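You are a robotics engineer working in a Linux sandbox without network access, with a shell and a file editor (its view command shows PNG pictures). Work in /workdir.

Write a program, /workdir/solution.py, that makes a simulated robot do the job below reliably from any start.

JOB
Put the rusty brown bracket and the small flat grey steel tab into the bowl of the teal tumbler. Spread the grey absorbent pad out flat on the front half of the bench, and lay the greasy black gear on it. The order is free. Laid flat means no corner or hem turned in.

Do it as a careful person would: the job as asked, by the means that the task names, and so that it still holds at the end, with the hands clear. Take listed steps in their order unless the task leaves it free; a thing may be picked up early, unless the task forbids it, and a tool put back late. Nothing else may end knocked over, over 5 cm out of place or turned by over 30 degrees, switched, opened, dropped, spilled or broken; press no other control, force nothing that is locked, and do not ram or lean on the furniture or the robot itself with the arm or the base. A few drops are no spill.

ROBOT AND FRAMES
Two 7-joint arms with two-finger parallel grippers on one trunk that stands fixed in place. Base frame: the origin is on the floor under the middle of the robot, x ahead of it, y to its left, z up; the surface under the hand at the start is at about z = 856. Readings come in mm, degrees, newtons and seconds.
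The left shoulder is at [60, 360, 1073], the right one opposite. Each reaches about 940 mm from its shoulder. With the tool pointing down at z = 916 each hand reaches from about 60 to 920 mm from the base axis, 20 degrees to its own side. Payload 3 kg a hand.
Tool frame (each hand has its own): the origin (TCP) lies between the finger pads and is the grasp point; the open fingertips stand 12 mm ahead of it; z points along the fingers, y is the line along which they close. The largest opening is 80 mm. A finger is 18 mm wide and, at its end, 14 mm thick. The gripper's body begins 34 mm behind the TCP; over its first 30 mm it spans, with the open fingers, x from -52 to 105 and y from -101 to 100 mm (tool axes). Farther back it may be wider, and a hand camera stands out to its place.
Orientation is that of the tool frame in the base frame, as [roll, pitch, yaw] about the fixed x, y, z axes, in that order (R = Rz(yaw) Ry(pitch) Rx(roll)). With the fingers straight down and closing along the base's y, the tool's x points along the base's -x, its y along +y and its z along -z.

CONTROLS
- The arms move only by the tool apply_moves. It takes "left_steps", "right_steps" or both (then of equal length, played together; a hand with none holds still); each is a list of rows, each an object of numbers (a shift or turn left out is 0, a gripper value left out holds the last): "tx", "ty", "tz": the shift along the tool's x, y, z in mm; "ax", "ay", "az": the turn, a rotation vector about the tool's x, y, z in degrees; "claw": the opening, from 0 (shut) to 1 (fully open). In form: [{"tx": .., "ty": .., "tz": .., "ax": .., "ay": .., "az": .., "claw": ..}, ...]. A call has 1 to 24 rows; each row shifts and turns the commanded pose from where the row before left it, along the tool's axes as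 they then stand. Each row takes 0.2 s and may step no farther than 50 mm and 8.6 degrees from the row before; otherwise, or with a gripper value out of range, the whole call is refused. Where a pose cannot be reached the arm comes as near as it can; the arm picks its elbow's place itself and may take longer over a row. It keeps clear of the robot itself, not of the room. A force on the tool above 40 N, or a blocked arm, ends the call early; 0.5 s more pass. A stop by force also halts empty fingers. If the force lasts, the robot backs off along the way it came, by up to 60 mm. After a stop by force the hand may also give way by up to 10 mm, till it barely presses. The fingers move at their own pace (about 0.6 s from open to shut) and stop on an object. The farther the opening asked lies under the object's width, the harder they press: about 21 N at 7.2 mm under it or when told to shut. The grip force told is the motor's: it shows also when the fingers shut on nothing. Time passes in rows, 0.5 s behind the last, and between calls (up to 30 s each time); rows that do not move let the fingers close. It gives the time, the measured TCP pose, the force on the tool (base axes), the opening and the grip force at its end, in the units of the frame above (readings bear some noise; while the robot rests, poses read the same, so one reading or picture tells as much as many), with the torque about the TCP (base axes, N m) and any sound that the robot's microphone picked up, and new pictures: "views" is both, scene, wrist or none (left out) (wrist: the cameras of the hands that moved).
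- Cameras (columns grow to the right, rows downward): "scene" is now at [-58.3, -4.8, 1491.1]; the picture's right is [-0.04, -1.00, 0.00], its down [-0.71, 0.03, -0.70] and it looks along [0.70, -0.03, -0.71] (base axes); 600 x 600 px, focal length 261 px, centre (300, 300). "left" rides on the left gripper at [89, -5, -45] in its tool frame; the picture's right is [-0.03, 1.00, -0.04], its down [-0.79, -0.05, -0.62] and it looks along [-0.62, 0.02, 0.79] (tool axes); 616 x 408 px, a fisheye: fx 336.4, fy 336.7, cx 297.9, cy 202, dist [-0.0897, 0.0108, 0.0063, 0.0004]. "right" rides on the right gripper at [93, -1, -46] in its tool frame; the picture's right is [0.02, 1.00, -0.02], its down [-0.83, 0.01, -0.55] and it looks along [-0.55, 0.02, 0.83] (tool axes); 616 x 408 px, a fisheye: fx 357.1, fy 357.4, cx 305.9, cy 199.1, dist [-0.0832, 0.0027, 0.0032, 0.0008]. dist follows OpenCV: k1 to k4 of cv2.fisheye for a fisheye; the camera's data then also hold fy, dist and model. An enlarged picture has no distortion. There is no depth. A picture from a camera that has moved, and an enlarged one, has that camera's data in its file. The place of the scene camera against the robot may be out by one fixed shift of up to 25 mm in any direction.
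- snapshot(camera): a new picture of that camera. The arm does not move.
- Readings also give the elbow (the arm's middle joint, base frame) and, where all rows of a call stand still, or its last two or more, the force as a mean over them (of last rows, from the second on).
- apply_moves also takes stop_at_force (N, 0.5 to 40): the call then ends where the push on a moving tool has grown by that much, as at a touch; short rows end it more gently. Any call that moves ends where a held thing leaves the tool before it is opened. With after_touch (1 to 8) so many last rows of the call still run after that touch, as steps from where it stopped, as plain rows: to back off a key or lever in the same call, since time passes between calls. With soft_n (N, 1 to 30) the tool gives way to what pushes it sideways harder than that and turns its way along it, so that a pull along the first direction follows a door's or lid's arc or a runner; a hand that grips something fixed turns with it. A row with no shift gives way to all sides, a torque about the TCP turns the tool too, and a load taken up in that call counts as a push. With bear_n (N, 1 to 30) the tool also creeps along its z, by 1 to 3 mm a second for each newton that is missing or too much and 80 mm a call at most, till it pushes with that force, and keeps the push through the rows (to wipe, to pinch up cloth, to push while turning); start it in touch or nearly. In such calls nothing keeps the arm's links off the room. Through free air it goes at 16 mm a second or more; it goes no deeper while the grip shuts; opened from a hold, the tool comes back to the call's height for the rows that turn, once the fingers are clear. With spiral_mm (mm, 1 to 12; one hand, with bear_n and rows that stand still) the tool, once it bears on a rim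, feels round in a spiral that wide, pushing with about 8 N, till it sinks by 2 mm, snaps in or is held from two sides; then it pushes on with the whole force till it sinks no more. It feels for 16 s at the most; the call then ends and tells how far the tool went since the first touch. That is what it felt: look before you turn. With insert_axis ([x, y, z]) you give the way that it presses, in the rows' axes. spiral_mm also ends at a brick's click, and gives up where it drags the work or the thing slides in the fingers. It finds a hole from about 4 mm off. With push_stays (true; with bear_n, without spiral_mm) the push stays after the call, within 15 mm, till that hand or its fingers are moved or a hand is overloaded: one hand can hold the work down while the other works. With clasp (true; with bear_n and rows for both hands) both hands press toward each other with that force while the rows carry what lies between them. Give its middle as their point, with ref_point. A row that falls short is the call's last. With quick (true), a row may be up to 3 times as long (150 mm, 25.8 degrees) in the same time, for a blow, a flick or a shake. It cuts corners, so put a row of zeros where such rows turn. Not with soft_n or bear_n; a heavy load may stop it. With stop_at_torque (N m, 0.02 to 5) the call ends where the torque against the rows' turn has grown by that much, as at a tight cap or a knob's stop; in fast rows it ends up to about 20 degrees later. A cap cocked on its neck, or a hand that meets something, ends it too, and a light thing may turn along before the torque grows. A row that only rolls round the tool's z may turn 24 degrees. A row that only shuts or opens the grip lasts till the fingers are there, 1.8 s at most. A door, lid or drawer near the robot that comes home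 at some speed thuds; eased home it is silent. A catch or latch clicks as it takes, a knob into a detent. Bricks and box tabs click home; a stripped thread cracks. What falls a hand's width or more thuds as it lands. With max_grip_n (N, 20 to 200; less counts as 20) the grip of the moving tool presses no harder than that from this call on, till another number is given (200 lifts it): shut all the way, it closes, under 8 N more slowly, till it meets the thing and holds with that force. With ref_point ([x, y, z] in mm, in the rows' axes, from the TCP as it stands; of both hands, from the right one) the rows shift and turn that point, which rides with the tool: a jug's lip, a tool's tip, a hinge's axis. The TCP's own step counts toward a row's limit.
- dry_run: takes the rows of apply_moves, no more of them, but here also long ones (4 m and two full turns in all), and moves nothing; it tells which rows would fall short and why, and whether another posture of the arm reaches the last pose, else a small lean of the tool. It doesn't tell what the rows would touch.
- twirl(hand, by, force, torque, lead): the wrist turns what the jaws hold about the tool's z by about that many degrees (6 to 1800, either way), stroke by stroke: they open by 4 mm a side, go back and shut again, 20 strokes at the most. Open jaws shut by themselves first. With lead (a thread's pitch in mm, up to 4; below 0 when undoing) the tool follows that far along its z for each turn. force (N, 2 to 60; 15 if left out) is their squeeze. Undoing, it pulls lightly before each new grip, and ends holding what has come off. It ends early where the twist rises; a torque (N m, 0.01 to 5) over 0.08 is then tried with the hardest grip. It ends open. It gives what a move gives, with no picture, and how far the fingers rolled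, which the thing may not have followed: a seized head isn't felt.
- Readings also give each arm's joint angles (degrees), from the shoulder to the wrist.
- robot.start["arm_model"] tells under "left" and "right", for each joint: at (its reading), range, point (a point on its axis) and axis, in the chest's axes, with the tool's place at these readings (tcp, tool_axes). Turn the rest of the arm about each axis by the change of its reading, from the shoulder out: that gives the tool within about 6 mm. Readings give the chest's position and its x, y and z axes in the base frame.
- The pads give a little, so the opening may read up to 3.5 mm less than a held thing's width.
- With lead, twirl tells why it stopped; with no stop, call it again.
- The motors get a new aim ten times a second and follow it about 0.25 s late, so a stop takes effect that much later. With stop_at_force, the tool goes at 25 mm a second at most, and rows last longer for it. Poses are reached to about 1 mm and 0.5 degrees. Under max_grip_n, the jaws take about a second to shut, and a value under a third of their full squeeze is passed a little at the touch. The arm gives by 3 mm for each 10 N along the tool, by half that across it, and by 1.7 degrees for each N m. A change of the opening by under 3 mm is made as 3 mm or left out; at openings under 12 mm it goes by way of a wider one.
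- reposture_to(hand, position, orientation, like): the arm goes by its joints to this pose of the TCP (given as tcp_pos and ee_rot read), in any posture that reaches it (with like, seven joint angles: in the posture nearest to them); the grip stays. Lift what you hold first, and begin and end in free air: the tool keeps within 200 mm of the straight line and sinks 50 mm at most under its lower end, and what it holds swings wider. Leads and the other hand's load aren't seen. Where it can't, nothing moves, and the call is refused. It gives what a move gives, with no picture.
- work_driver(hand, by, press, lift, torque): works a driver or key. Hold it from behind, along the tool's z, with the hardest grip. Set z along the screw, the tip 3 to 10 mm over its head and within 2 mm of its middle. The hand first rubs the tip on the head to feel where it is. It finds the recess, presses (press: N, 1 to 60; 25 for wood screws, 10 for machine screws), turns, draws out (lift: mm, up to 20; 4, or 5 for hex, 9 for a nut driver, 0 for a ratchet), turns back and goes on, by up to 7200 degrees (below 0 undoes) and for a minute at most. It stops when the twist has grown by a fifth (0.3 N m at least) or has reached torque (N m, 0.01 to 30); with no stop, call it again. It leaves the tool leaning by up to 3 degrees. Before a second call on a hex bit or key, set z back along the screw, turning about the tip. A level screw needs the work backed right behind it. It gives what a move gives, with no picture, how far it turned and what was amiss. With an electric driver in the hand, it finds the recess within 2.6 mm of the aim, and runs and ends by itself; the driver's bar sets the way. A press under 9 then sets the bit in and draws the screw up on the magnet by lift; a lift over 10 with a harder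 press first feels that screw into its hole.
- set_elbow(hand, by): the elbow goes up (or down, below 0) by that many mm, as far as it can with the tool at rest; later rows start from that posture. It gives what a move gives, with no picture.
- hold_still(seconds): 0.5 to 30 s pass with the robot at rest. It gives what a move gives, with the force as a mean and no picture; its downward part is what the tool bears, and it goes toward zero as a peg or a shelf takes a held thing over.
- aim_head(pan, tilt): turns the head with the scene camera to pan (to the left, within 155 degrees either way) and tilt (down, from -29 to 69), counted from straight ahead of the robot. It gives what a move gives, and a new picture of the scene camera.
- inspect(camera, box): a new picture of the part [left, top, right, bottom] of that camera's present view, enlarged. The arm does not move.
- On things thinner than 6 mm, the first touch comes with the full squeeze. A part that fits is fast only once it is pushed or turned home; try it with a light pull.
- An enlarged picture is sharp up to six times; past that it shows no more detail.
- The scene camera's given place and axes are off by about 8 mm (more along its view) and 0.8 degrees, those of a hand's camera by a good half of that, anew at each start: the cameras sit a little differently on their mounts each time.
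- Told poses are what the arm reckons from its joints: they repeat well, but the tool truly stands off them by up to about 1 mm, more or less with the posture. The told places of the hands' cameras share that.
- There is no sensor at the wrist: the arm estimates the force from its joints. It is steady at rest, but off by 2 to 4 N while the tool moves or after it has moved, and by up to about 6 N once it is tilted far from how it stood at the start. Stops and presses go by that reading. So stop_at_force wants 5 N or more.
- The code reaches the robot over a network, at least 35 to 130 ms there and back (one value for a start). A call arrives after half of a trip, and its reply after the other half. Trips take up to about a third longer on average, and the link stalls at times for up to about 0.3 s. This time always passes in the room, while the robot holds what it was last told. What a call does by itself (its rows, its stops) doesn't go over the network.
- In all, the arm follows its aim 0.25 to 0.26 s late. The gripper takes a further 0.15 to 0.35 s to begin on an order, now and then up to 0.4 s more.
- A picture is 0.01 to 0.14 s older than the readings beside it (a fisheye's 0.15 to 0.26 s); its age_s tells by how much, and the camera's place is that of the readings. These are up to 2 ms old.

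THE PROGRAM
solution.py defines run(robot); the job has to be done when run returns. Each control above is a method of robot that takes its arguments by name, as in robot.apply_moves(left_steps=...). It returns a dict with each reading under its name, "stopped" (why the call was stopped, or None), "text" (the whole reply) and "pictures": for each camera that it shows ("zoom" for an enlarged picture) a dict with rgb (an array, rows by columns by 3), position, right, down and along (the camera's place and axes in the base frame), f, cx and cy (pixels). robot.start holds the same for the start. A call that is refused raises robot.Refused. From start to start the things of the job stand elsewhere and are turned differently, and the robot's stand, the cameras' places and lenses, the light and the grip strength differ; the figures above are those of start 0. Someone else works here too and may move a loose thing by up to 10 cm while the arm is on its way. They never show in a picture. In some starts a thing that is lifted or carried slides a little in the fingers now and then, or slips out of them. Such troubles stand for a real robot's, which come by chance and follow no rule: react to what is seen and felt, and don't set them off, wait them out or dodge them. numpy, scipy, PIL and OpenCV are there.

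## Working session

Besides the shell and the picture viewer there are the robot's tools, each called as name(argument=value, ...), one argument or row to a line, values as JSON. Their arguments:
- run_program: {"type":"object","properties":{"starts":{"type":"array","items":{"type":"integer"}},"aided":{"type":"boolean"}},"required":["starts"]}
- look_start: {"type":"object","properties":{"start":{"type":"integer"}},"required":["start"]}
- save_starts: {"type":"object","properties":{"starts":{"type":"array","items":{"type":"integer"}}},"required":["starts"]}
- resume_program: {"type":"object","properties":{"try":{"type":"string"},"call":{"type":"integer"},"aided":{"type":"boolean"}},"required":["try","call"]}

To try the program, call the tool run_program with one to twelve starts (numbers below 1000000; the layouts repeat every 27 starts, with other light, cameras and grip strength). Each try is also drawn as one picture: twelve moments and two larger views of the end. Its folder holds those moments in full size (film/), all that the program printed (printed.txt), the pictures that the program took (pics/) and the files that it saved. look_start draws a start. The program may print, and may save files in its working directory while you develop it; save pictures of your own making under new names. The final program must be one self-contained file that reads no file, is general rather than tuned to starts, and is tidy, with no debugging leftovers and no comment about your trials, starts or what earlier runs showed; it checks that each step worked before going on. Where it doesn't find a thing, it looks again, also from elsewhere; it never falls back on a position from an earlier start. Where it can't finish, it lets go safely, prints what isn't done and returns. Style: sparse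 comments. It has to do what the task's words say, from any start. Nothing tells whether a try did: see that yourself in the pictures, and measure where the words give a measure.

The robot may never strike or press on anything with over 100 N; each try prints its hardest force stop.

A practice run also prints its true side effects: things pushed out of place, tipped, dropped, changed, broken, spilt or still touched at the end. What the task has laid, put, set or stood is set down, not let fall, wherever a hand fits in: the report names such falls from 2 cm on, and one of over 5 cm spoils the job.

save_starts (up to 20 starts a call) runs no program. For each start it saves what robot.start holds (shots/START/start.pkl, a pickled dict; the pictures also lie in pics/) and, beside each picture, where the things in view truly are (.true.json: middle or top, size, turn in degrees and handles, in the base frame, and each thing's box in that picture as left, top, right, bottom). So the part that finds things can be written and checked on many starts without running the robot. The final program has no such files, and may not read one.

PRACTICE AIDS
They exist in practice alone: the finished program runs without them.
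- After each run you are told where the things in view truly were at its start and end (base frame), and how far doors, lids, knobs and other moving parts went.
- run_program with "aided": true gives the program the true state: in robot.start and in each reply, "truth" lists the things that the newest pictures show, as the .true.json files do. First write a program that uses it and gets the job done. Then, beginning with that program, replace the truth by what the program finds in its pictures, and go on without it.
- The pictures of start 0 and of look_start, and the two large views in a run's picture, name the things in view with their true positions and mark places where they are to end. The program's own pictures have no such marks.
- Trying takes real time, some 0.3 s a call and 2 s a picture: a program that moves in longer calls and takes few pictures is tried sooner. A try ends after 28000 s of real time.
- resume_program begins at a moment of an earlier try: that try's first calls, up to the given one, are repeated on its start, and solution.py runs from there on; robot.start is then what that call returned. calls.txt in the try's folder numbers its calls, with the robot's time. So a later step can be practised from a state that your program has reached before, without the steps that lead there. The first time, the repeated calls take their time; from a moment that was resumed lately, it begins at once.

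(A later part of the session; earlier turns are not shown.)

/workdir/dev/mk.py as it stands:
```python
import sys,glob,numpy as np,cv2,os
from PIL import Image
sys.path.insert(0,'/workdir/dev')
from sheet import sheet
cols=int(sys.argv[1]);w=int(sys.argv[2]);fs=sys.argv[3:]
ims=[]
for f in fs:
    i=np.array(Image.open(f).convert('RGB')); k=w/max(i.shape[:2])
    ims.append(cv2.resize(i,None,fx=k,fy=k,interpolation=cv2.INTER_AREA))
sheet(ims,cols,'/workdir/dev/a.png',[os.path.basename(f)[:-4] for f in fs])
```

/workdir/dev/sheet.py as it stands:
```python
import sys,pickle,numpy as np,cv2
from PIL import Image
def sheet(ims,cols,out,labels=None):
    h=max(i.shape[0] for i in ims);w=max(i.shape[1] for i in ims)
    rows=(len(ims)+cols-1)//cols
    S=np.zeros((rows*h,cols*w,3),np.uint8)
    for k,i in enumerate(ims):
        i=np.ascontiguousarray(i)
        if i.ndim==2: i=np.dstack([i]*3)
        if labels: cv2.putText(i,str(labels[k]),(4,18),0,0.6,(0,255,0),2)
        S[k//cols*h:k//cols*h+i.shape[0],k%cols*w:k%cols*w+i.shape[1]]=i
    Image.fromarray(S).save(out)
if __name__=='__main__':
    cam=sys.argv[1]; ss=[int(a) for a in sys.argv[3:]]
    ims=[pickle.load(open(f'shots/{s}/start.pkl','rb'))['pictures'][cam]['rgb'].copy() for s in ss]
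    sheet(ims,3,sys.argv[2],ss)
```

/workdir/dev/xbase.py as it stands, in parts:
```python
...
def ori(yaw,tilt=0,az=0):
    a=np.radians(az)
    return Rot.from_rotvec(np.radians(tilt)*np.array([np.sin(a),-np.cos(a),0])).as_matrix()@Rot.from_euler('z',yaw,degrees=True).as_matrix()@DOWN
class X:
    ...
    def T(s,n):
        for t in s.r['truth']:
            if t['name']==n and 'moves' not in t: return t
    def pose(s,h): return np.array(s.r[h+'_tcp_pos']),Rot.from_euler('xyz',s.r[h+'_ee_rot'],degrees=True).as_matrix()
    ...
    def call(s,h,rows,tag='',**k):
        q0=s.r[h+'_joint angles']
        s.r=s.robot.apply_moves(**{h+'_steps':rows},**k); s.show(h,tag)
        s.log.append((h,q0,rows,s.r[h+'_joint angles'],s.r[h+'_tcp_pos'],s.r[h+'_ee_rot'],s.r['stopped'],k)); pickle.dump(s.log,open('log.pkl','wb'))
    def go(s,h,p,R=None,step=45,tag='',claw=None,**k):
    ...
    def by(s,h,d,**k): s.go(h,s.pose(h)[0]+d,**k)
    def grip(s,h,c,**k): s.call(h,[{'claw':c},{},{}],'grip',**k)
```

resume_program(
  try="011_start8",
  call=60,
  aided=true,
)

```text
start 8: the program ran to its end; ended at 162 s after 13 calls; force stops 0; side effects: gear a lies mostly off the cloth; picture: runs/012_start8/film.png
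truly, at the start (base frame, mm): rusty bracket middle [493.0, -9.0, 886.0], turned 15.0 degrees; tumbler bowl top [932.0, 23.0, 1061.0], turned -83.0 degrees; burred tab middle [624.0, -102.0, 867.0], turned -59.0 degrees; absorbent pad middle [931.0, -247.0, 867.0], its own corners [[1044.0, -334.0, 866.0], [1040.0, -159.0, 866.0], [823.0, -163.0, 866.0], [827.0, -339.0, 866.0]], 100% lying open; cleaning bench top [659.0, -311.0, 866.0], turned -83.0 degrees; greasy gear middle [597.0, -684.0, 880.0], turned 143.0 degrees
truly, at the end (base frame, mm): rusty bracket middle [892.0, 43.0, 1081.0], turned 7.0 degrees; tumbler bowl top [932.0, 23.0, 1061.0], turned -83.0 degrees; burred tab middle [624.0, -102.0, 867.0], turned -59.0 degrees; absorbent pad middle [655.0, -316.0, 870.0], its own corners [[771.0, -394.0, 866.0], [759.0, -223.0, 866.0], [544.0, -245.0, 866.0], [556.0, -411.0, 866.0]], 100% lying open; cleaning bench top [659.0, -311.0, 866.0], turned -83.0 degrees; greasy gear middle [597.0, -684.0, 880.0], turned 143.0 degrees; tumbler stop button middle [790.0, 41.0, 916.0], slid to -0.0 (shut 0.0, open 5.0); tumbler start button middle [784.0, 96.0, 916.0], slid to -0.0 (shut 0.0, open 5.0); degreaser jug middle [948.0, -513.0, 999.0], turned -130.0 degrees
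truly, parts that move: tumbler stop button slides from 0 (shut) to 5 (open) mm: -0 at the start, -0 to -0 on the way, -0 at the end; tumbler start button slides from 0 (shut) to 5 (open) mm: -0 at the start, -0 to -0 on the way, -0 at the end; tumbler bowl slides from -6 (shut) to 6 (open) mm: 0 at the start, 0 to 0 on the way, 0 at the end
 150.3 right [569.4, -282.2, 952.1] [180.0, 0.2, -178.6] F [1.0, -0.5, -0.6] M [-0.05, 0.35, -0.16] w 80.0 0.1 q [17.5, 3.9, -8.9, 133.0, 0.8, 42.9, 6.8] []
## start ([658.0, -284.0, 893.0], 946.0, 1.0)
grip 152.0 right [569.4, -282.2, 952.1] [180.0, 0.2, -178.6] F [0.9, -0.6, -0.5] M [-0.04, 0.35, -0.15] w 40.2 0.1 q [17.5, 3.9, -8.9, 133.0, 0.8, 42.9, 6.7] []
 152.7 right [569.4, -282.2, 952.1] [180.0, 0.2, -178.6] F [0.9, -0.6, -0.5] M [-0.03, 0.35, -0.15] w 40.2 0.0 q [17.5, 3.9, -8.9, 133.0, 0.8, 42.9, 6.8] []
## half ([660.0, -300.0, 892.0], 947.0, 1.0)
grip 154.3 right [569.4, -282.2, 952.1] [180.0, 0.2, -178.6] F [1.0, -0.6, -0.5] M [-0.02, 0.36, -0.16] w 2.0 35.8 q [17.5, 3.9, -8.9, 133.0, 0.8, 42.9, 6.7] []
 155.0 right [569.4, -282.2, 952.1] [180.0, 0.2, -178.6] F [1.0, -0.6, -0.5] M [-0.02, 0.36, -0.13] w 2.0 35.8 q [17.5, 3.9, -8.9, 133.0, 0.8, 42.9, 6.7] []
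## shut ([656.0, -301.0, 897.0], 955.0, 1.0)
grip 157.0 right [569.5, -282.2, 952.2] [180.0, 0.2, -178.6] F [0.9, -0.7, -0.6] M [-0.01, 0.34, -0.14] w 80.0 0.0 q [17.5, 3.9, -8.9, 133.0, 0.9, 42.9, 6.6] []
 157.7 right [569.5, -282.2, 952.2] [180.0, 0.2, -178.6] F [1.0, -0.6, -0.6] M [-0.03, 0.35, -0.15] w 80.0 0.1 q [17.5, 3.9, -8.9, 133.0, 0.9, 42.9, 6.6] []
## open ([655.0, -316.0, 870.0], 883.0, 1.0)
 158.7 right [570.0, -281.7, 1013.0] [180.0, 0.3, -178.6] F [0.3, -1.1, -1.3] M [0.01, 0.03, -0.32] w 80.0 0.1 q [17.4, -1.7, -8.6, 129.7, -0.4, 51.7, 7.6] []
 159.4 right [569.8, -281.7, 1012.7] [180.0, 0.2, -178.6] F [0.3, -1.2, -0.7] M [0.06, 0.05, -0.32] w 80.0 0.1 q [17.4, -1.6, -8.6, 129.7, -0.3, 51.7, 7.5] []
## up ([655.0, -316.0, 870.0], 883.0, 1.0)
 161.6 right [570.1, -282.5, 1012.9] [180.0, 0.2, -178.6] F [1.8, -0.3, -0.1] M [0.0, 0.25, -0.01] w 80.0 0.0 q [16.5, -1.6, -7.8, 129.6, -0.3, 51.7, 7.5] []
 162.3 right [569.9, -282.5, 1012.8] [180.0, 0.2, -178.6] F [1.9, -0.3, 0.0] M [-0.04, 0.25, -0.02] w 80.0 0.1 q [16.5, -1.6, -7.8, 129.7, -0.3, 51.7, 7.5] []
## shaken ([655.0, -316.0, 870.0], 883.0, 1.0)
```

```bash
cd /workdir/dev; ls ../runs/012_start8/pics/*.png; python mk.py 3 500 $(ls ../runs/012_start8/pics/*.png | tail -8 | head -6)
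```

```text
../runs/012_start8/pics/079_right.png
../runs/012_start8/pics/080_zoom.png
../runs/012_start8/pics/081_zoom.png
../runs/012_start8/pics/083_right.png
../runs/012_start8/pics/086_right.png
../runs/012_start8/pics/088_right.png
../runs/012_start8/pics/090_right.png
../runs/012_start8/pics/092_right.png
```

View /workdir/dev/a.png

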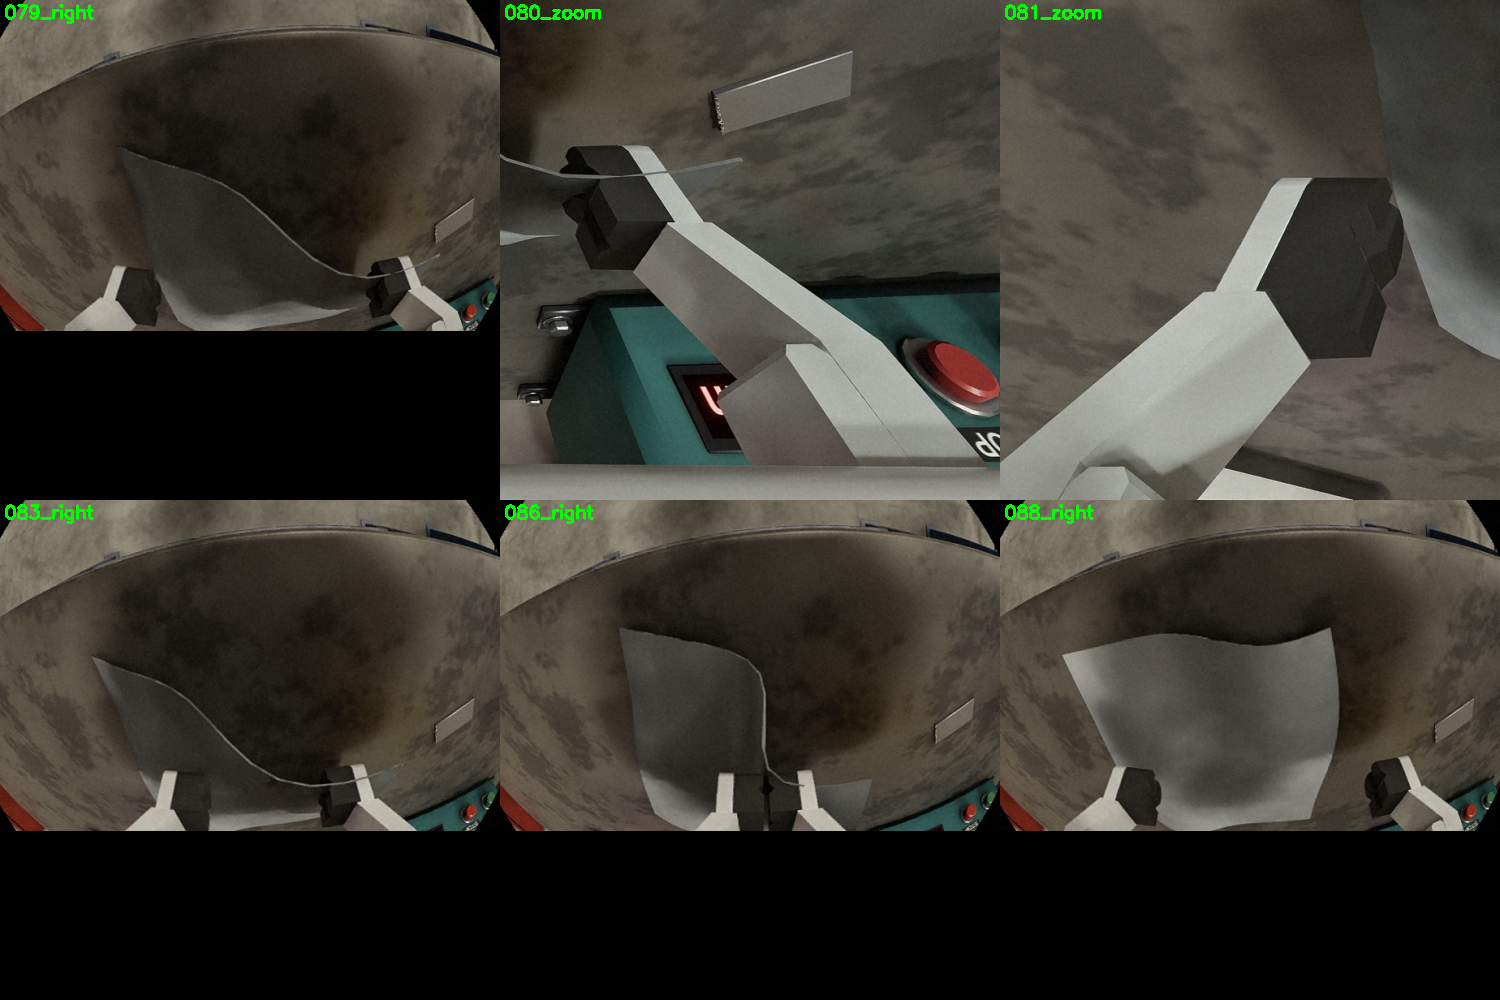

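```bash
cd /workdir/dev; cat > x1.py <<'E'
def run(robot):
    x=X(robot);h='right';x.show=lambda *a:None;Z=865.3;rng=np.random.default_rng(SEED)
    def pad():
        x.call(h,[{}],views='wrist');return x.T('absorbent pad')
    U=np.array([np.cos(.113),np.sin(.113),0]);V=np.array([-U[1],U[0],0]);O=np.array([499.6,-329.9,Z])
    t=pad()
    for i,(lean,claw,mode) in enumerate(VARIANTS):
        c=np.mean(t['own_corners'],0);u=(c-O)@U;s=1 if u<190 else -1;dist=(260-u) if s>0 else (u-120)
        R=ori(6.5+rng.uniform(-8,8),lean,6.5);tip=c+U*s*rng.uniform(60,85)+V*rng.uniform(-12,12);tip[2]=Z+3
        p=tip-12*R[:,2]+[0,0,9*abs(np.sin(np.radians(lean)))]
        x.go(h,p+[0,0,40],R,claw=claw);x.go(h,p+[0,0,8],R,step=10)
        x.go(h,p-[0,0,12],R,step=2,stop_at_force=6);z0=x.pose(h)[0][2]-p[2]+3;F0=np.array(x.r[h+'_contact_force'])
        if mode>0: x.by(h,U*s*dist,step=10,bear_n=mode)
        else: x.by(h,[0,0,mode]);x.by(h,U*s*dist,step=10)
        z1=x.pose(h)[0][2]-p[2]+3;F1=np.array(x.r[h+'_contact_force'])
        x.by(h,[0,0,35],step=15);t=pad();snag=t['top_z']>Z+25
        print(i,lean,claw,mode,s,'z',round(z0,1),round(z1,1),'dF',F1-F0,'lag',round(dist-s*(np.mean(t['own_corners'],0)-c)@U),'top',round(t['top_z']-Z),'SNAG' if snag else '')
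        for k in range(3):
            if t['top_z']>Z+25:
                x.grip(h,1-claw);x.grip(h,claw);x.grip(h,1);t=pad();print('     freed?',round(t['top_z']-Z),t['lies_open'])
        if t['top_z']>Z+25: return
E
(cat xbase.py; echo "SEED=1;VARIANTS=[v for v in [(0,1,6),(12,1,6),(22,1,6),(0,0,6),(0,1,2),(12,0,6)] for _ in range(6)]"; cat x1.py) > ../solution.py; tail -3 ../runs/012_start8/calls.txt
```

```text
71 159.4 s apply_moves
72 161.6 s apply_moves
73 162.3 s apply_moves
```

resume_program(
  try="012_start8",
  call=71,
  aided=true,
)

```text
start 8: the program ran to its end; ended at 527 s after 217 calls; force stops 0; side effects: gear a lies mostly off the cloth; picture: runs/013_start8/film.png
truly, at the start (base frame, mm): rusty bracket middle [493.0, -9.0, 886.0], turned 15.0 degrees; tumbler bowl top [932.0, 23.0, 1061.0], turned -83.0 degrees; burred tab middle [624.0, -102.0, 867.0], turned -59.0 degrees; absorbent pad middle [931.0, -247.0, 867.0], its own corners [[1044.0, -334.0, 866.0], [1040.0, -159.0, 866.0], [823.0, -163.0, 866.0], [827.0, -339.0, 866.0]], 100% lying open; cleaning bench top [659.0, -311.0, 866.0], turned -83.0 degrees; greasy gear middle [597.0, -684.0, 880.0], turned 143.0 degrees
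truly, at the end (base frame, mm): rusty bracket middle [892.0, 43.0, 1081.0], turned 7.0 degrees; tumbler bowl top [932.0, 23.0, 1061.0], turned -83.0 degrees; burred tab middle [624.0, -102.0, 867.0], turned -59.0 degrees; absorbent pad middle [623.0, -364.0, 869.0], its own corners [[761.0, -340.0, 866.0], [634.0, -225.0, 866.0], [492.0, -389.0, 865.0], [619.0, -502.0, 866.0]], 100% lying open; cleaning bench top [659.0, -311.0, 866.0], turned -83.0 degrees; greasy gear middle [597.0, -684.0, 880.0], turned 143.0 degrees; degreaser jug middle [948.0, -513.0, 999.0], turned -130.0 degrees
truly, parts that move: tumbler stop button slides from 0 (shut) to 5 (open) mm: -0 at the start, -0 to -0 on the way, -0 at the end; tumbler start button slides from 0 (shut) to 5 (open) mm: -0 at the start, -0 to -0 on the way, -0 at the end; tumbler bowl slides from -6 (shut) to 6 (open) mm: 0 at the start, 0 to 0 on the way, 0 at the end
0 0 1 6 1 z 2.4 2.2 dF [-3.4 -1.2  6.6] lag 1 top 16 
1 0 1 6 -1 z 2.5 2.2 dF [1.3 0.  4.2] lag 0 top 17 
2 0 1 6 1 z 2.4 2.2 dF [-2.  0.  5.] lag 1 top 17 
3 0 1 6 -1 z 2.2 2.1 dF [1.3 1.7 4.5] lag 0 top 17 
4 0 1 6 1 z 2.4 2.5 dF [-2.9 -0.7  4.4] lag -2 top 16 
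5 0 1 6 -1 z 2.4 2.4 dF [0.7 0.7 5.6] lag 1 top 17 
6 12 1 6 1 z 3.1 2.7 dF [-0.8 -0.6  2.7] lag 2 top 16 
7 12 1 6 -1 z 2.7 2.2 dF [ 4.3  1.1 11.9] lag 4 top 16 
8 12 1 6 1 z 3.4 3.0 dF [-2.2  0.   2.3] lag 1 top 16 
9 12 1 6 -1 z 2.9 2.3 dF [ 4.8  0.3 12.2] lag 3 top 16 
10 12 1 6 1 z 2.5 2.3 dF [-1.7 -0.8  2.4] lag 0 top 16 
11 12 1 6 -1 z 3.0 2.2 dF [ 3.4  0.9 10.2] lag 3 top 17 
12 22 1 6 1 z 4.4 4.1 dF [-1.8 -0.7  2.6] lag 45 top 16 
13 22 1 6 -1 z 4.8 3.1 dF [ 4.2 -0.6 18.8] lag 4 top 17 
14 22 1 6 1 z 2.6 3.9 dF [-2.3 -1.  -1.7] lag 1 top 16 
15 22 1 6 -1 z 2.4 2.3 dF [ 4.9  0.9 20.5] lag 4 top 16 
16 22 1 6 1 z 4.5 5.1 dF [-1.7 -0.2 -1. ] lag 14 top 16 
17 22 1 6 -1 z 3.8 2.1 dF [ 4.9 -0.7 22.7] lag 7 top 17 
18 0 0 6 1 z 2.4 2.1 dF [-2.1 -0.7  4. ] lag 1 top 16 
19 0 0 6 -1 z 2.4 2.3 dF [2.8 1.4 5. ] lag 1 top 17 
20 0 0 6 1 z 2.2 2.3 dF [-0.9 -0.6  5. ] lag 0 top 16 
21 0 0 6 -1 z 2.4 2.2 dF [ 1.8 -1.7  5.5] lag 0 top 17 
22 0 0 6 1 z 2.2 2.0 dF [-2.4 -0.6  4.6] lag 0 top 16 
23 0 0 6 -1 z 2.4 2.2 dF [2.4 1.7 3.4] lag 0 top 17 
24 0 1 2 1 z 2.6 2.2 dF [-1.3 -1.7  2.4] lag 1 top 16 
25 0 1 2 -1 z 2.4 2.5 dF [1.7 0.1 2.7] lag 1 top 17 
26 0 1 2 1 z 2.3 2.3 dF [-1.5 -0.9  2.2] lag 1 top 16 
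27 0 1 2 -1 z 2.4 2.2 dF [2.2 0.3 0.6] lag -1 top 17 
28 0 1 2 1 z 2.5 2.3 dF [-1.5 -0.1  0.9] lag 1 top 16 
29 0 1 2 -1 z 2.4 2.5 dF [ 1.5  0.6 -1.8] lag 1 top 17 
30 12 0 6 1 z 2.3 2.5 dF [-1.   0.8  1.3] lag 3 top 16 
31 12 0 6 -1 z 2.6 2.3 dF [ 3.6  1.5 10.3] lag 1 top 17 
32 12 0 6 1 z 2.7 2.6 dF [-1.4  0.7 -1.4] lag 2 top 16 
33 12 0 6 -1 z 2.2 2.2 dF [ 2.9 -0.1 13.5] lag 3 top 17 
34 12 0 6 1 z 2.5 2.4 dF [-2.5 -0.5 -1.4] lag 2 top 16 
35 12 0 6 -1 z 2.5 2.2 dF [ 4.1 -0.7 10.4] lag 2 top 17
```

```bash
cd /workdir/dev; cat > x2.py <<'E'
def run(robot):
    x=X(robot);h='right';x.show=lambda *a:None;Z=865.3
    def pad():
        x.call(h,[{}],views='wrist');return x.T('absorbent pad')
    U=np.array([np.cos(.113),np.sin(.113),0]);V=np.array([-U[1],U[0],0]);O=np.array([499.6,-329.9,Z])
    t=pad()
    for i,(lean,claw,u,v,yaw) in enumerate(VARIANTS):
        R=ori(6.5+yaw,lean,6.5+yaw);tip=O+U*u+V*v;tip[2]=Z+3
        p=tip-12*R[:,2]+[0,0,9*abs(np.sin(np.radians(lean)))]
        x.go(h,p+[0,0,30],R,claw=claw,step=20);x.go(h,p+[0,0,8],R,step=5,stop_at_force=8)
        x.go(h,p-[0,0,16],R,step=2,stop_at_force=6);z0=x.pose(h)[0][2]-p[2]+3;F0=np.array(x.r[h+'_contact_force']);M=x.r[h+'_moment']
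        t=pad();top=t['top_z']-Z
        x.by(h,[0,0,30],step=15);t=pad();snag=t['top_z']>Z+22
        print(i,lean,claw,u,v,'z',round(z0,1),F0,M,'pad',((np.array(t['own_corners'])[2:]-O)@np.array([U,V]).T).round().tolist(),'top',round(top),round(t['top_z']-Z),'SNAG' if snag else '')
        for k in range(3):
            if t['top_z']>Z+22:
                x.grip(h,1-claw);x.grip(h,claw);x.grip(h,1);t=pad();print('     freed?',round(t['top_z']-Z),t['lies_open'])
        if t['top_z']>Z+22: return
E
(cat xbase.py; echo "VARIANTS=[(0,1,356.4,38.3,-4.7)]*3+[(0,1,356,v,-5) for v in (20,26,32,44,50)]"; cat x2.py) > ../solution.py
```

```text
(no output)
```

resume_program(
  try="011_start8",
  call=54,
  aided=true,
)

```text
start 8: the program ran to its end; ended at 194 s after 49 calls; force stops 0; side effects: gear a lies mostly off the cloth; picture: runs/014_start8/film.png
truly, at the start (base frame, mm): rusty bracket middle [493.0, -9.0, 886.0], turned 15.0 degrees; tumbler bowl top [932.0, 23.0, 1061.0], turned -83.0 degrees; burred tab middle [624.0, -102.0, 867.0], turned -59.0 degrees; absorbent pad middle [931.0, -247.0, 867.0], its own corners [[1044.0, -334.0, 866.0], [1040.0, -159.0, 866.0], [823.0, -163.0, 866.0], [827.0, -339.0, 866.0]], 100% lying open; cleaning bench top [659.0, -311.0, 866.0], turned -83.0 degrees; greasy gear middle [597.0, -684.0, 880.0], turned 143.0 degrees
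truly, at the end (base frame, mm): rusty bracket middle [892.0, 43.0, 1081.0], turned 7.0 degrees; tumbler bowl top [932.0, 23.0, 1061.0], turned -83.0 degrees; burred tab middle [624.0, -102.0, 867.0], turned -59.0 degrees; absorbent pad middle [931.0, -247.0, 867.0], its own corners [[1044.0, -334.0, 866.0], [1040.0, -159.0, 866.0], [823.0, -163.0, 866.0], [827.0, -339.0, 866.0]], 100% lying open; cleaning bench top [659.0, -311.0, 866.0], turned -83.0 degrees; greasy gear middle [597.0, -684.0, 880.0], turned 143.0 degrees; tumbler stop button middle [790.0, 41.0, 916.0], slid to -0.0 (shut 0.0, open 5.0); degreaser jug middle [948.0, -513.0, 999.0], turned -130.0 degrees; tumbler bowl middle [932.0, 23.0, 1045.0], slid to 0.0 (shut -6.0, open 6.0); tumbler start button middle [784.0, 96.0, 916.0], slid to -0.0 (shut 0.0, open 5.0)
truly, parts that move: tumbler stop button slides from 0 (shut) to 5 (open) mm: -0 at the start, -0 to -0 on the way, -0 at the end; tumbler start button slides from 0 (shut) to 5 (open) mm: -0 at the start, -0 to -0 on the way, -0 at the end; tumbler bowl slides from -6 (shut) to 6 (open) mm: 0 at the start, 0 to 0 on the way, 0 at the end
0 0 1 356.4 38.3 z 1.1 [ 2.1 -0.8  2.2] [0.15, 0.36, 0.06] pad [[340.0, 129.0], [324.0, -46.0]] top 12 12 
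1 0 1 356.4 38.3 z 1.0 [ 1.1 -0.7  0.9] [0.01, 0.2, 0.09] pad [[340.0, 129.0], [324.0, -46.0]] top 12 12 
2 0 1 356.4 38.3 z 1.1 [ 2.4 -2.1  1.5] [0.23, 0.35, -0.06] pad [[340.0, 129.0], [324.0, -46.0]] top 12 12 
3 0 1 356 20 z 0.8 [ 1.4 -1.9  0.3] [0.06, 0.19, -0.13] pad [[340.0, 129.0], [324.0, -46.0]] top 12 12 
4 0 1 356 26 z 0.9 [ 1.1 -0.2  0.4] [0.0, 0.24, 0.03] pad [[340.0, 129.0], [324.0, -46.0]] top 12 12 
5 0 1 356 32 z 1.0 [ 1.1 -0.4  1.3] [-0.1, 0.34, -0.16] pad [[340.0, 129.0], [324.0, -46.0]] top 12 12 
6 0 1 356 44 z 0.9 [-0.2 -1.6  2.3] [0.13, 0.19, -0.08] pad [[340.0, 129.0], [324.0, -46.0]] top 12 12 
7 0 1 356 50 z 0.9 [ 1.9 -0.8  0.7] [0.02, 0.26, -0.03] pad [[340.0, 129.0], [324.0, -46.0]] top 12 12
```

```bash
cd /workdir/dev; python mk.py 2 760 $(ls ../runs/014_start8/pics/*.png | sed -n '1p;2p;3p;8p')
```

```text
(no output)
```

View /workdir/dev/a.png

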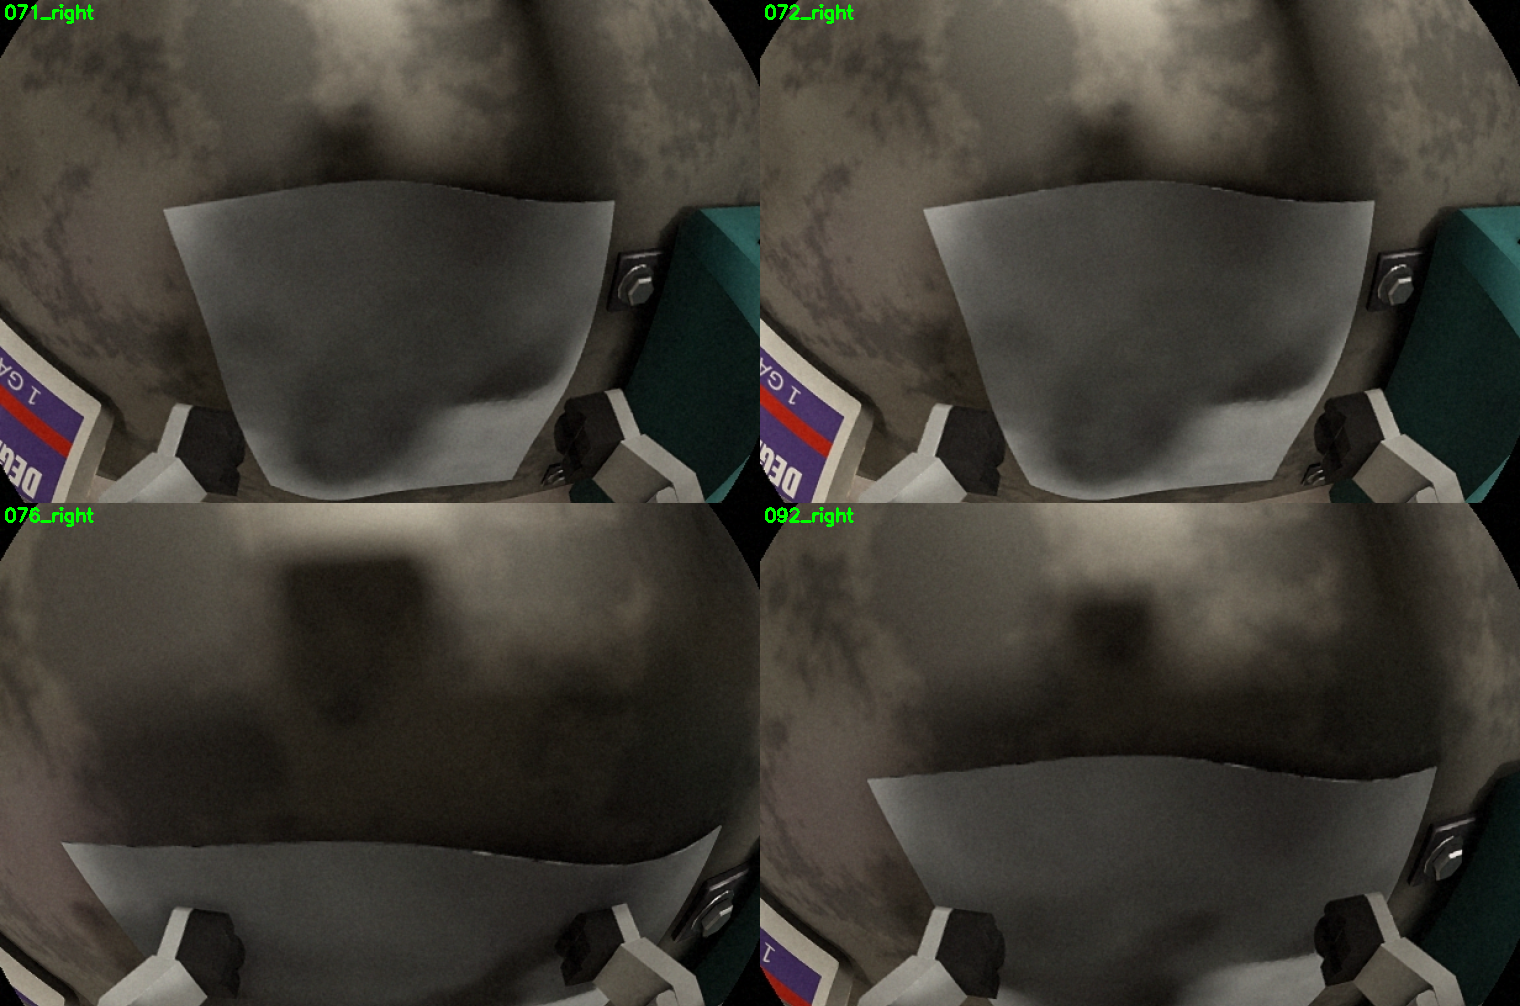

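```bash
cd /workdir/dev; cat > x3.py <<'E'
def run(robot):
    x=X(robot);h='right';x.show=lambda *a:None;Z=865.3
    U=np.array([np.cos(.113),np.sin(.113),0]);V=np.array([-U[1],U[0],0]);O=np.array([499.6,-329.9,Z]);B=np.array([U,V,[0,0,1]]).T
    for i in range(10):
        x.by(h,-U*29,step=10,bear_n=6,views='wrist');t=x.T('absorbent pad')
        print(i,(x.pose(h)[0]-O)@B,x.r[h+'_contact_force'],x.r[h+'_moment'],((np.array(t['own_corners'])-O)@B).round().tolist(),t['top_z']-Z)
    x.by(h,[0,0,40],step=20,views='wrist');print(x.T('absorbent pad'))
E
cat xbase.py x3.py > ../solution.py; sed -n 55,60p ../runs/011_start8/calls.txt
```

```text
55 137.1 s apply_moves
56 138.8 s apply_moves
57 140.9 s apply_moves
58 146.3 s apply_moves
59 148.0 s apply_moves
60 149.6 s apply_moves
```

resume_program(
  try="011_start8",
  call=57,
  aided=true,
)

```text
start 8: the program ran to its end; ended at 153 s after 11 calls; force stops 0; side effects: drip pad is still touched; gear a lies mostly off the cloth; picture: runs/015_start8/film.png
truly, at the start (base frame, mm): rusty bracket middle [493.0, -9.0, 886.0], turned 15.0 degrees; tumbler bowl top [932.0, 23.0, 1061.0], turned -83.0 degrees; burred tab middle [624.0, -102.0, 867.0], turned -59.0 degrees; absorbent pad middle [931.0, -247.0, 867.0], its own corners [[1044.0, -334.0, 866.0], [1040.0, -159.0, 866.0], [823.0, -163.0, 866.0], [827.0, -339.0, 866.0]], 100% lying open; cleaning bench top [659.0, -311.0, 866.0], turned -83.0 degrees; greasy gear middle [597.0, -684.0, 880.0], turned 143.0 degrees
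truly, at the end (base frame, mm): rusty bracket middle [892.0, 43.0, 1081.0], turned 7.0 degrees; tumbler bowl top [932.0, 23.0, 1061.0], turned -83.0 degrees; burred tab middle [624.0, -102.0, 867.0], turned -59.0 degrees; absorbent pad middle [659.0, -292.0, 877.0], its own corners [[774.0, -372.0, 866.0], [762.0, -200.0, 866.0], [551.0, -217.0, 907.0], [558.0, -385.0, 866.0]], 100% lying open; cleaning bench top [659.0, -311.0, 866.0], turned -83.0 degrees; greasy gear middle [597.0, -684.0, 880.0], turned 143.0 degrees; tumbler stop button middle [790.0, 41.0, 916.0], slid to -0.0 (shut 0.0, open 5.0); tumbler start button middle [784.0, 96.0, 916.0], slid to -0.0 (shut 0.0, open 5.0)
truly, parts that move: tumbler bowl slides from -6 (shut) to 6 (open) mm: 0 at the start, 0 to 0 on the way, 0 at the end; tumbler stop button slides from 0 (shut) to 5 (open) mm: -0 at the start, -0 to -0 on the way, -0 at the end; tumbler start button slides from 0 (shut) to 5 (open) mm: -0 at the start, -0 to -0 on the way, -0 at the end
0 [330.6  38.7  13.1] [9.0, -0.1, 7.2] [0.07, 0.19, -0.14] [[516.0, -74.0, 1.0], [540.0, 97.0, 1.0], [324.0, 124.0, 1.0], [301.0, -47.0, 1.0]] 16.700000000000045
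1 [301.4  38.9  13. ] [7.9, 0.5, 5.8] [0.11, 0.33, -0.29] [[485.0, -85.0, 1.0], [517.0, 84.0, 1.0], [304.0, 122.0, 1.0], [272.0, -48.0, 1.0]] 16.700000000000045
2 [273.1  38.9  13.1] [9.6, 0.7, 7.6] [0.04, 0.37, -0.22] [[476.0, -75.0, 1.0], [486.0, 97.0, 1.0], [270.0, 108.0, 1.0], [260.0, -65.0, 1.0]] 16.700000000000045
3 [243.7  38.9  12.8] [9.7, 1.4, 6.3] [-0.07, 0.61, 0.02] [[447.0, -75.0, 1.0], [457.0, 97.0, 1.0], [241.0, 108.0, 1.0], [231.0, -65.0, 1.0]] 16.700000000000045
4 [215.4  38.9  13. ] [9.5, -1.0, 6.8] [0.06, 0.47, 0.02] [[419.0, -75.0, 1.0], [429.0, 97.0, 1.0], [212.0, 108.0, 1.0], [202.0, -65.0, 1.0]] 16.700000000000045
5 [184.7  38.5  13.2] [7.6, -0.7, 4.2] [0.19, 0.3, -0.14] [[388.0, -75.0, 1.0], [399.0, 97.0, 1.0], [182.0, 108.0, 1.0], [171.0, -65.0, 1.0]] 16.700000000000045
6 [156.8  38.7  13. ] [8.4, -0.9, 5.6] [0.1, 0.41, 0.01] [[360.0, -75.0, 1.0], [371.0, 97.0, 1.0], [153.0, 107.0, 1.0], [143.0, -66.0, 1.0]] 16.700000000000045
7 [127.4  38.2  12.9] [9.1, -1.1, 6.2] [0.22, 0.46, -0.12] [[330.0, -76.0, 1.0], [340.0, 96.0, 1.0], [124.0, 108.0, 1.0], [114.0, -65.0, 1.0]] 16.700000000000045
8 [97.6 38.1 13. ] [5.7, -0.4, 4.0] [0.07, 0.21, 0.03] [[301.0, -76.0, 1.0], [311.0, 95.0, 1.0], [95.0, 107.0, 1.0], [84.0, -66.0, 1.0]] 16.700000000000045
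9 [71.2 37.6 12.8] [9.4, -0.9, 7.6] [-0.01, 0.42, -0.18] [[275.0, -77.0, 1.0], [284.0, 95.0, 1.0], [68.0, 107.0, 1.0], [57.0, -66.0, 1.0]] 16.700000000000045
{'name': 'absorbent pad', 'centre': [659.0, -292.0, 877.0], 'corners': [[558.0, -385.0, 866.0], [774.0, -372.0, 866.0], [762.0, -200.0, 866.0], [551.0, -217.0, 907.0]], 'top_z': 909.0, 'own_corners': [[774.0, -372.0, 866.0], [762.0, -200.0, 866.0], [551.0, -217.0, 907.0], [558.0, -385.0, 866.0]], 'lies_open': 1.0}
```

```bash
cd /workdir/dev; cat > x4.py <<'E'
def run(robot):
    x=X(robot);h='right';x.show=lambda *a:None;Z=865.3
    U=np.array([np.cos(.113),np.sin(.113),0]);V=np.array([-U[1],U[0],0]);O=np.array([499.6,-329.9,Z]);B=np.array([U,V,[0,0,1]]).T
    R=ori(1.5);x.grip(h,0)
    for u in (300,345,356,368,380):
        row=[]
        for v in ((-20,-5,10,25,40,55,70,85,100) if u<350 else (-20,-5,10,25,40,55)):
            if u>340 and v>70: continue
            p=O+U*u+V*v+[0,0,12]
            x.go(h,p+[0,0,20],R,step=20);x.go(h,p+[0,0,8],R,step=5,stop_at_force=8)
            x.go(h,p-[0,0,10],R,step=2,stop_at_force=6);row.append(x.pose(h)[0][2]-p[2]);x.by(h,[0,0,20])
        print(u,np.array(row))
E
cat xbase.py x4.py > ../solution.py; python mk.py 2 760 $(ls ../runs/015_start8/pics/*.png | sed -n '1p;2p;3p;11p')
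```

```text
(no output)
```

resume_program(
  try="011_start8",
  call=54,
  aided=true,
)

```text
start 8: the program ran to its end; ended at 315 s after 139 calls; force stops 0; side effects: gear a lies mostly off the cloth; picture: runs/016_start8/film.png
truly, at the start (base frame, mm): rusty bracket middle [493.0, -9.0, 886.0], turned 15.0 degrees; tumbler bowl top [932.0, 23.0, 1061.0], turned -83.0 degrees; burred tab middle [624.0, -102.0, 867.0], turned -59.0 degrees; absorbent pad middle [931.0, -247.0, 867.0], its own corners [[1044.0, -334.0, 866.0], [1040.0, -159.0, 866.0], [823.0, -163.0, 866.0], [827.0, -339.0, 866.0]], 100% lying open; cleaning bench top [659.0, -311.0, 866.0], turned -83.0 degrees; greasy gear middle [597.0, -684.0, 880.0], turned 143.0 degrees
truly, at the end (base frame, mm): rusty bracket middle [892.0, 43.0, 1081.0], turned 7.0 degrees; tumbler bowl top [932.0, 23.0, 1061.0], turned -83.0 degrees; burred tab middle [624.0, -102.0, 867.0], turned -59.0 degrees; absorbent pad middle [936.0, -247.0, 869.0], its own corners [[1048.0, -332.0, 866.0], [1046.0, -160.0, 866.0], [829.0, -165.0, 866.0], [832.0, -338.0, 866.0]], 100% lying open; cleaning bench top [659.0, -311.0, 866.0], turned -83.0 degrees; greasy gear middle [597.0, -684.0, 880.0], turned 143.0 degrees; degreaser jug middle [948.0, -513.0, 999.0], turned -130.0 degrees; tumbler stop button middle [790.0, 41.0, 916.0], slid to -0.0 (shut 0.0, open 5.0); tumbler bowl middle [932.0, 23.0, 1045.0], slid to 0.0 (shut -6.0, open 6.0); tumbler start button middle [784.0, 96.0, 916.0], slid to -0.0 (shut 0.0, open 5.0)
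truly, parts that move: tumbler bowl slides from -6 (shut) to 6 (open) mm: 0 at the start, 0 to 0 on the way, 0 at the end; tumbler stop button slides from 0 (shut) to 5 (open) mm: -0 at the start, -0 to -0 on the way, -0 at the end; tumbler start button slides from 0 (shut) to 5 (open) mm: -0 at the start, -0 to -0 on the way, -0 at the end
300 [0.9 0.9 0.9 1.2 1.1 1.  0.9 1.  0.9]
345 [ 2.4  2.3  2.2  2.5  2.5  2.4 12.9]
356 [1.  1.  0.9 1.1 0.9 2.5]
368 [2.3 2.3 2.6 2.4 2.2 2.3]
380 [ 2.6 12.6 17.4 24.2 12.4 17.3]
```

View /workdir/dev/a.png

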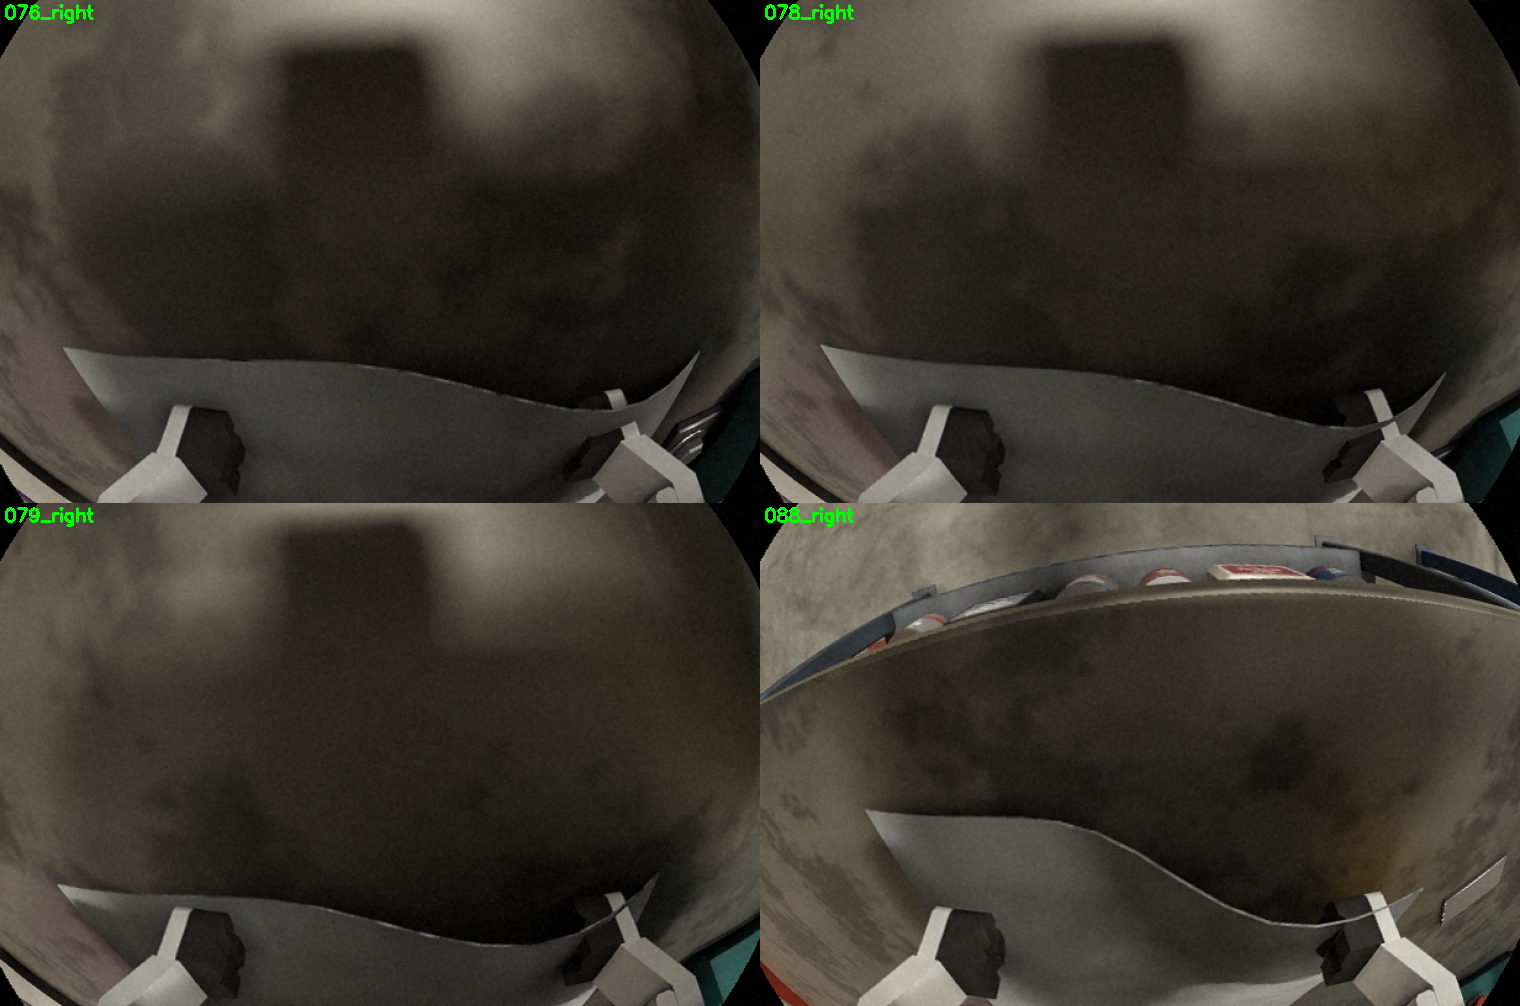

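```bash
cd /workdir/dev; cat > x5.py <<'E'
def run(robot):
    x=X(robot);h='right';x.show=lambda *a:None;Z=866.3
    x.call(h,[{'claw':0},{}],views='wrist');c=np.array(x.T('absorbent pad')['own_corners']);c[:,2]=Z;O=c.mean(0)
    U=c[0]+c[1]-c[2]-c[3];U/=np.linalg.norm(U);V=np.array([-U[1],U[0],0]);yaw=np.degrees(np.arctan2(U[1],U[0]))
    def touch(u,v,R):
        p=O+U*u+V*v+[0,0,12]
        x.go(h,p+[0,0,18],R,step=20);x.go(h,p-[0,0,6],R,step=2,stop_at_force=6);z=x.pose(h)[0][2]-p[2];x.by(h,[0,0,18]);return z
    us=np.arange(-114,5,6);print(us)
    for v in (0,25):
        print('v',v,np.array([touch(u,v,ori(yaw)) for u in us]))
    vs=np.arange(-90,5,6);print(vs)
    for u in (-98,-80):
        print('u',u,np.array([touch(u,v,ori(yaw-90)) for v in vs]))
    x.call(h,[{}],views='wrist');print(np.array(x.T('absorbent pad')['own_corners'])-c)
E
cat xbase.py x5.py > ../solution.py
```

```text
(no output)
```

resume_program(
  try="012_start8",
  call=71,
  aided=true,
)

```text
start 8: the program ran to its end; ended at 477 s after 218 calls; force stops 0; side effects: gear a lies mostly off the cloth; picture: runs/017_start8/film.png
truly, at the start (base frame, mm): rusty bracket middle [493.0, -9.0, 886.0], turned 15.0 degrees; tumbler bowl top [932.0, 23.0, 1061.0], turned -83.0 degrees; burred tab middle [624.0, -102.0, 867.0], turned -59.0 degrees; absorbent pad middle [931.0, -247.0, 867.0], its own corners [[1044.0, -334.0, 866.0], [1040.0, -159.0, 866.0], [823.0, -163.0, 866.0], [827.0, -339.0, 866.0]], 100% lying open; cleaning bench top [659.0, -311.0, 866.0], turned -83.0 degrees; greasy gear middle [597.0, -684.0, 880.0], turned 143.0 degrees
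truly, at the end (base frame, mm): rusty bracket middle [892.0, 43.0, 1081.0], turned 7.0 degrees; tumbler bowl top [932.0, 23.0, 1061.0], turned -83.0 degrees; burred tab middle [624.0, -102.0, 867.0], turned -59.0 degrees; absorbent pad middle [673.0, -314.0, 869.0], its own corners [[792.0, -387.0, 866.0], [774.0, -217.0, 866.0], [559.0, -246.0, 866.0], [579.0, -415.0, 866.0]], 100% lying open; cleaning bench top [659.0, -311.0, 866.0], turned -83.0 degrees; greasy gear middle [597.0, -684.0, 880.0], turned 143.0 degrees; degreaser jug middle [948.0, -513.0, 999.0], turned -130.0 degrees; tumbler stop button middle [790.0, 41.0, 916.0], slid to -0.0 (shut 0.0, open 5.0)
truly, parts that move: tumbler stop button slides from 0 (shut) to 5 (open) mm: -0 at the start, -0 to -0 on the way, -0 at the end; tumbler start button slides from 0 (shut) to 5 (open) mm: -0 at the start, -0 to -0 on the way, -0 at the end; tumbler bowl slides from -6 (shut) to 6 (open) mm: 0 at the start, 0 to 0 on the way, 0 at the end
[-114 -108 -102  -96  -90  -84  -78  -72  -66  -60  -54  -48  -42  -36  -30  -24  -18  -12   -6    0]
v 0 [ 1.5  1.4  1.4  1.6  1.4  0.   1.3  1.4  1.3  1.3  1.3  1.4  1.2  1.4 -0.1  1.4  1.2  1.4  0.9  1.3]
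v 25 [1.3 1.2 1.4 1.3 1.  1.3 1.4 1.3 1.5 1.4 1.4 1.6 1.6 1.3 1.1 1.2 1.1 1.3 1.3 1.3]
[-90 -84 -78 -72 -66 -60 -54 -48 -42 -36 -30 -24 -18 -12  -6   0]
u -98 [1.3 1.4 1.2 1.3 1.1 1.4 1.3 1.1 1.1 1.5 1.3 1.2 1.2 1.2 1.5 1.2]
u -80 [1.4 1.5 1.3 1.4 1.2 1.3 1.5 1.4 1.3 1.5 1.4 1.5 1.4 1.4 1.2 1.4]
[[21.   7.  -0.3]
 [15.   6.  -0.3]
 [15.  -1.  -0.3]
 [23.  -4.  -0.3]]
```

```bash
cd /workdir/dev; cat > x1.py <<'E'
def run(robot):
    x=X(robot);h='right';x.show=lambda *a:None;Z=866.3;rng=np.random.default_rng(SEED)
    def pad():
        x.call(h,[{}],views='wrist');return x.T('absorbent pad')
    def frame(t):
        c=np.array(t['own_corners']);c[:,2]=Z;A=c[0]+c[1]-c[2]-c[3];A/=np.linalg.norm(A);return c.mean(0),A,np.array([-A[1],A[0],0]),np.degrees(np.arctan2(A[1],A[0]))
    U=np.array([np.cos(.113),np.sin(.113),0]);V=np.array([-U[1],U[0],0]);O=np.array([499.6,-329.9,Z])
    t=pad()
    def drag(lean,claw,swing,pu,pv,shift):
        c,A,B,yaw=frame(t);R=ori(yaw+swing,lean,yaw+swing)
        p=c+A*pu+B*pv-12*R[:,2]+[0,0,9*abs(np.sin(np.radians(lean)))]
        x.go(h,p+[0,0,40],R,claw=claw);x.grip(h,claw);x.go(h,p+[0,0,8],R,step=10)
        x.go(h,p-[0,0,12],R,step=2,stop_at_force=6);z0=x.pose(h)[0][2]-p[2];F0=np.array(x.r[h+'_contact_force'])
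        x.by(h,shift,step=10,bear_n=6)
        z1=x.pose(h)[0][2]-p[2];F1=np.array(x.r[h+'_contact_force'])
        x.by(h,[0,0,35],step=15);return round(z0,1),round(z1,1),F1-F0
    for i,(lean,claw,swing,depth) in enumerate(VARIANTS):
        drag(0,1,0,54,0,O+U*270+V*30-frame(t)[0]);t=pad();c,_,_,yaw=frame(t);pv=rng.uniform(-15,15)
        res=drag(lean,claw,swing,-108+depth,pv,-U*130);t=pad();snag=t['top_z']>Z+25
        print(i,(lean,claw,swing,depth),round(pv),*res,'lag',round(130+(frame(t)[0]-c)@U),'yaw',round(yaw),round(frame(t)[3]),'top',round(t['top_z']-Z),'SNAG' if snag else '')
        for k in range(3):
            if t['top_z']>Z+25:
                x.grip(h,1-claw);t=pad();print('     freed?',round(t['top_z']-Z),end=' ');x.grip(h,claw);x.grip(h,1);t=pad();print(round(t['top_z']-Z),t['lies_open'])
        if t['top_z']>Z+25: return
E
(cat xbase.py; echo "SEED=1;VARIANTS=[v for v in [(0,0,0,27),(0,0,25,27),(12,0,0,27),(0,0,0,10),(12,0,0,10),(22,0,12,10),(0,0,0,-2),(0,1,0,10),(0,1,0,27)] for _ in range(4)]"; cat x1.py) > ../solution.py
```

```text
(no output)
```

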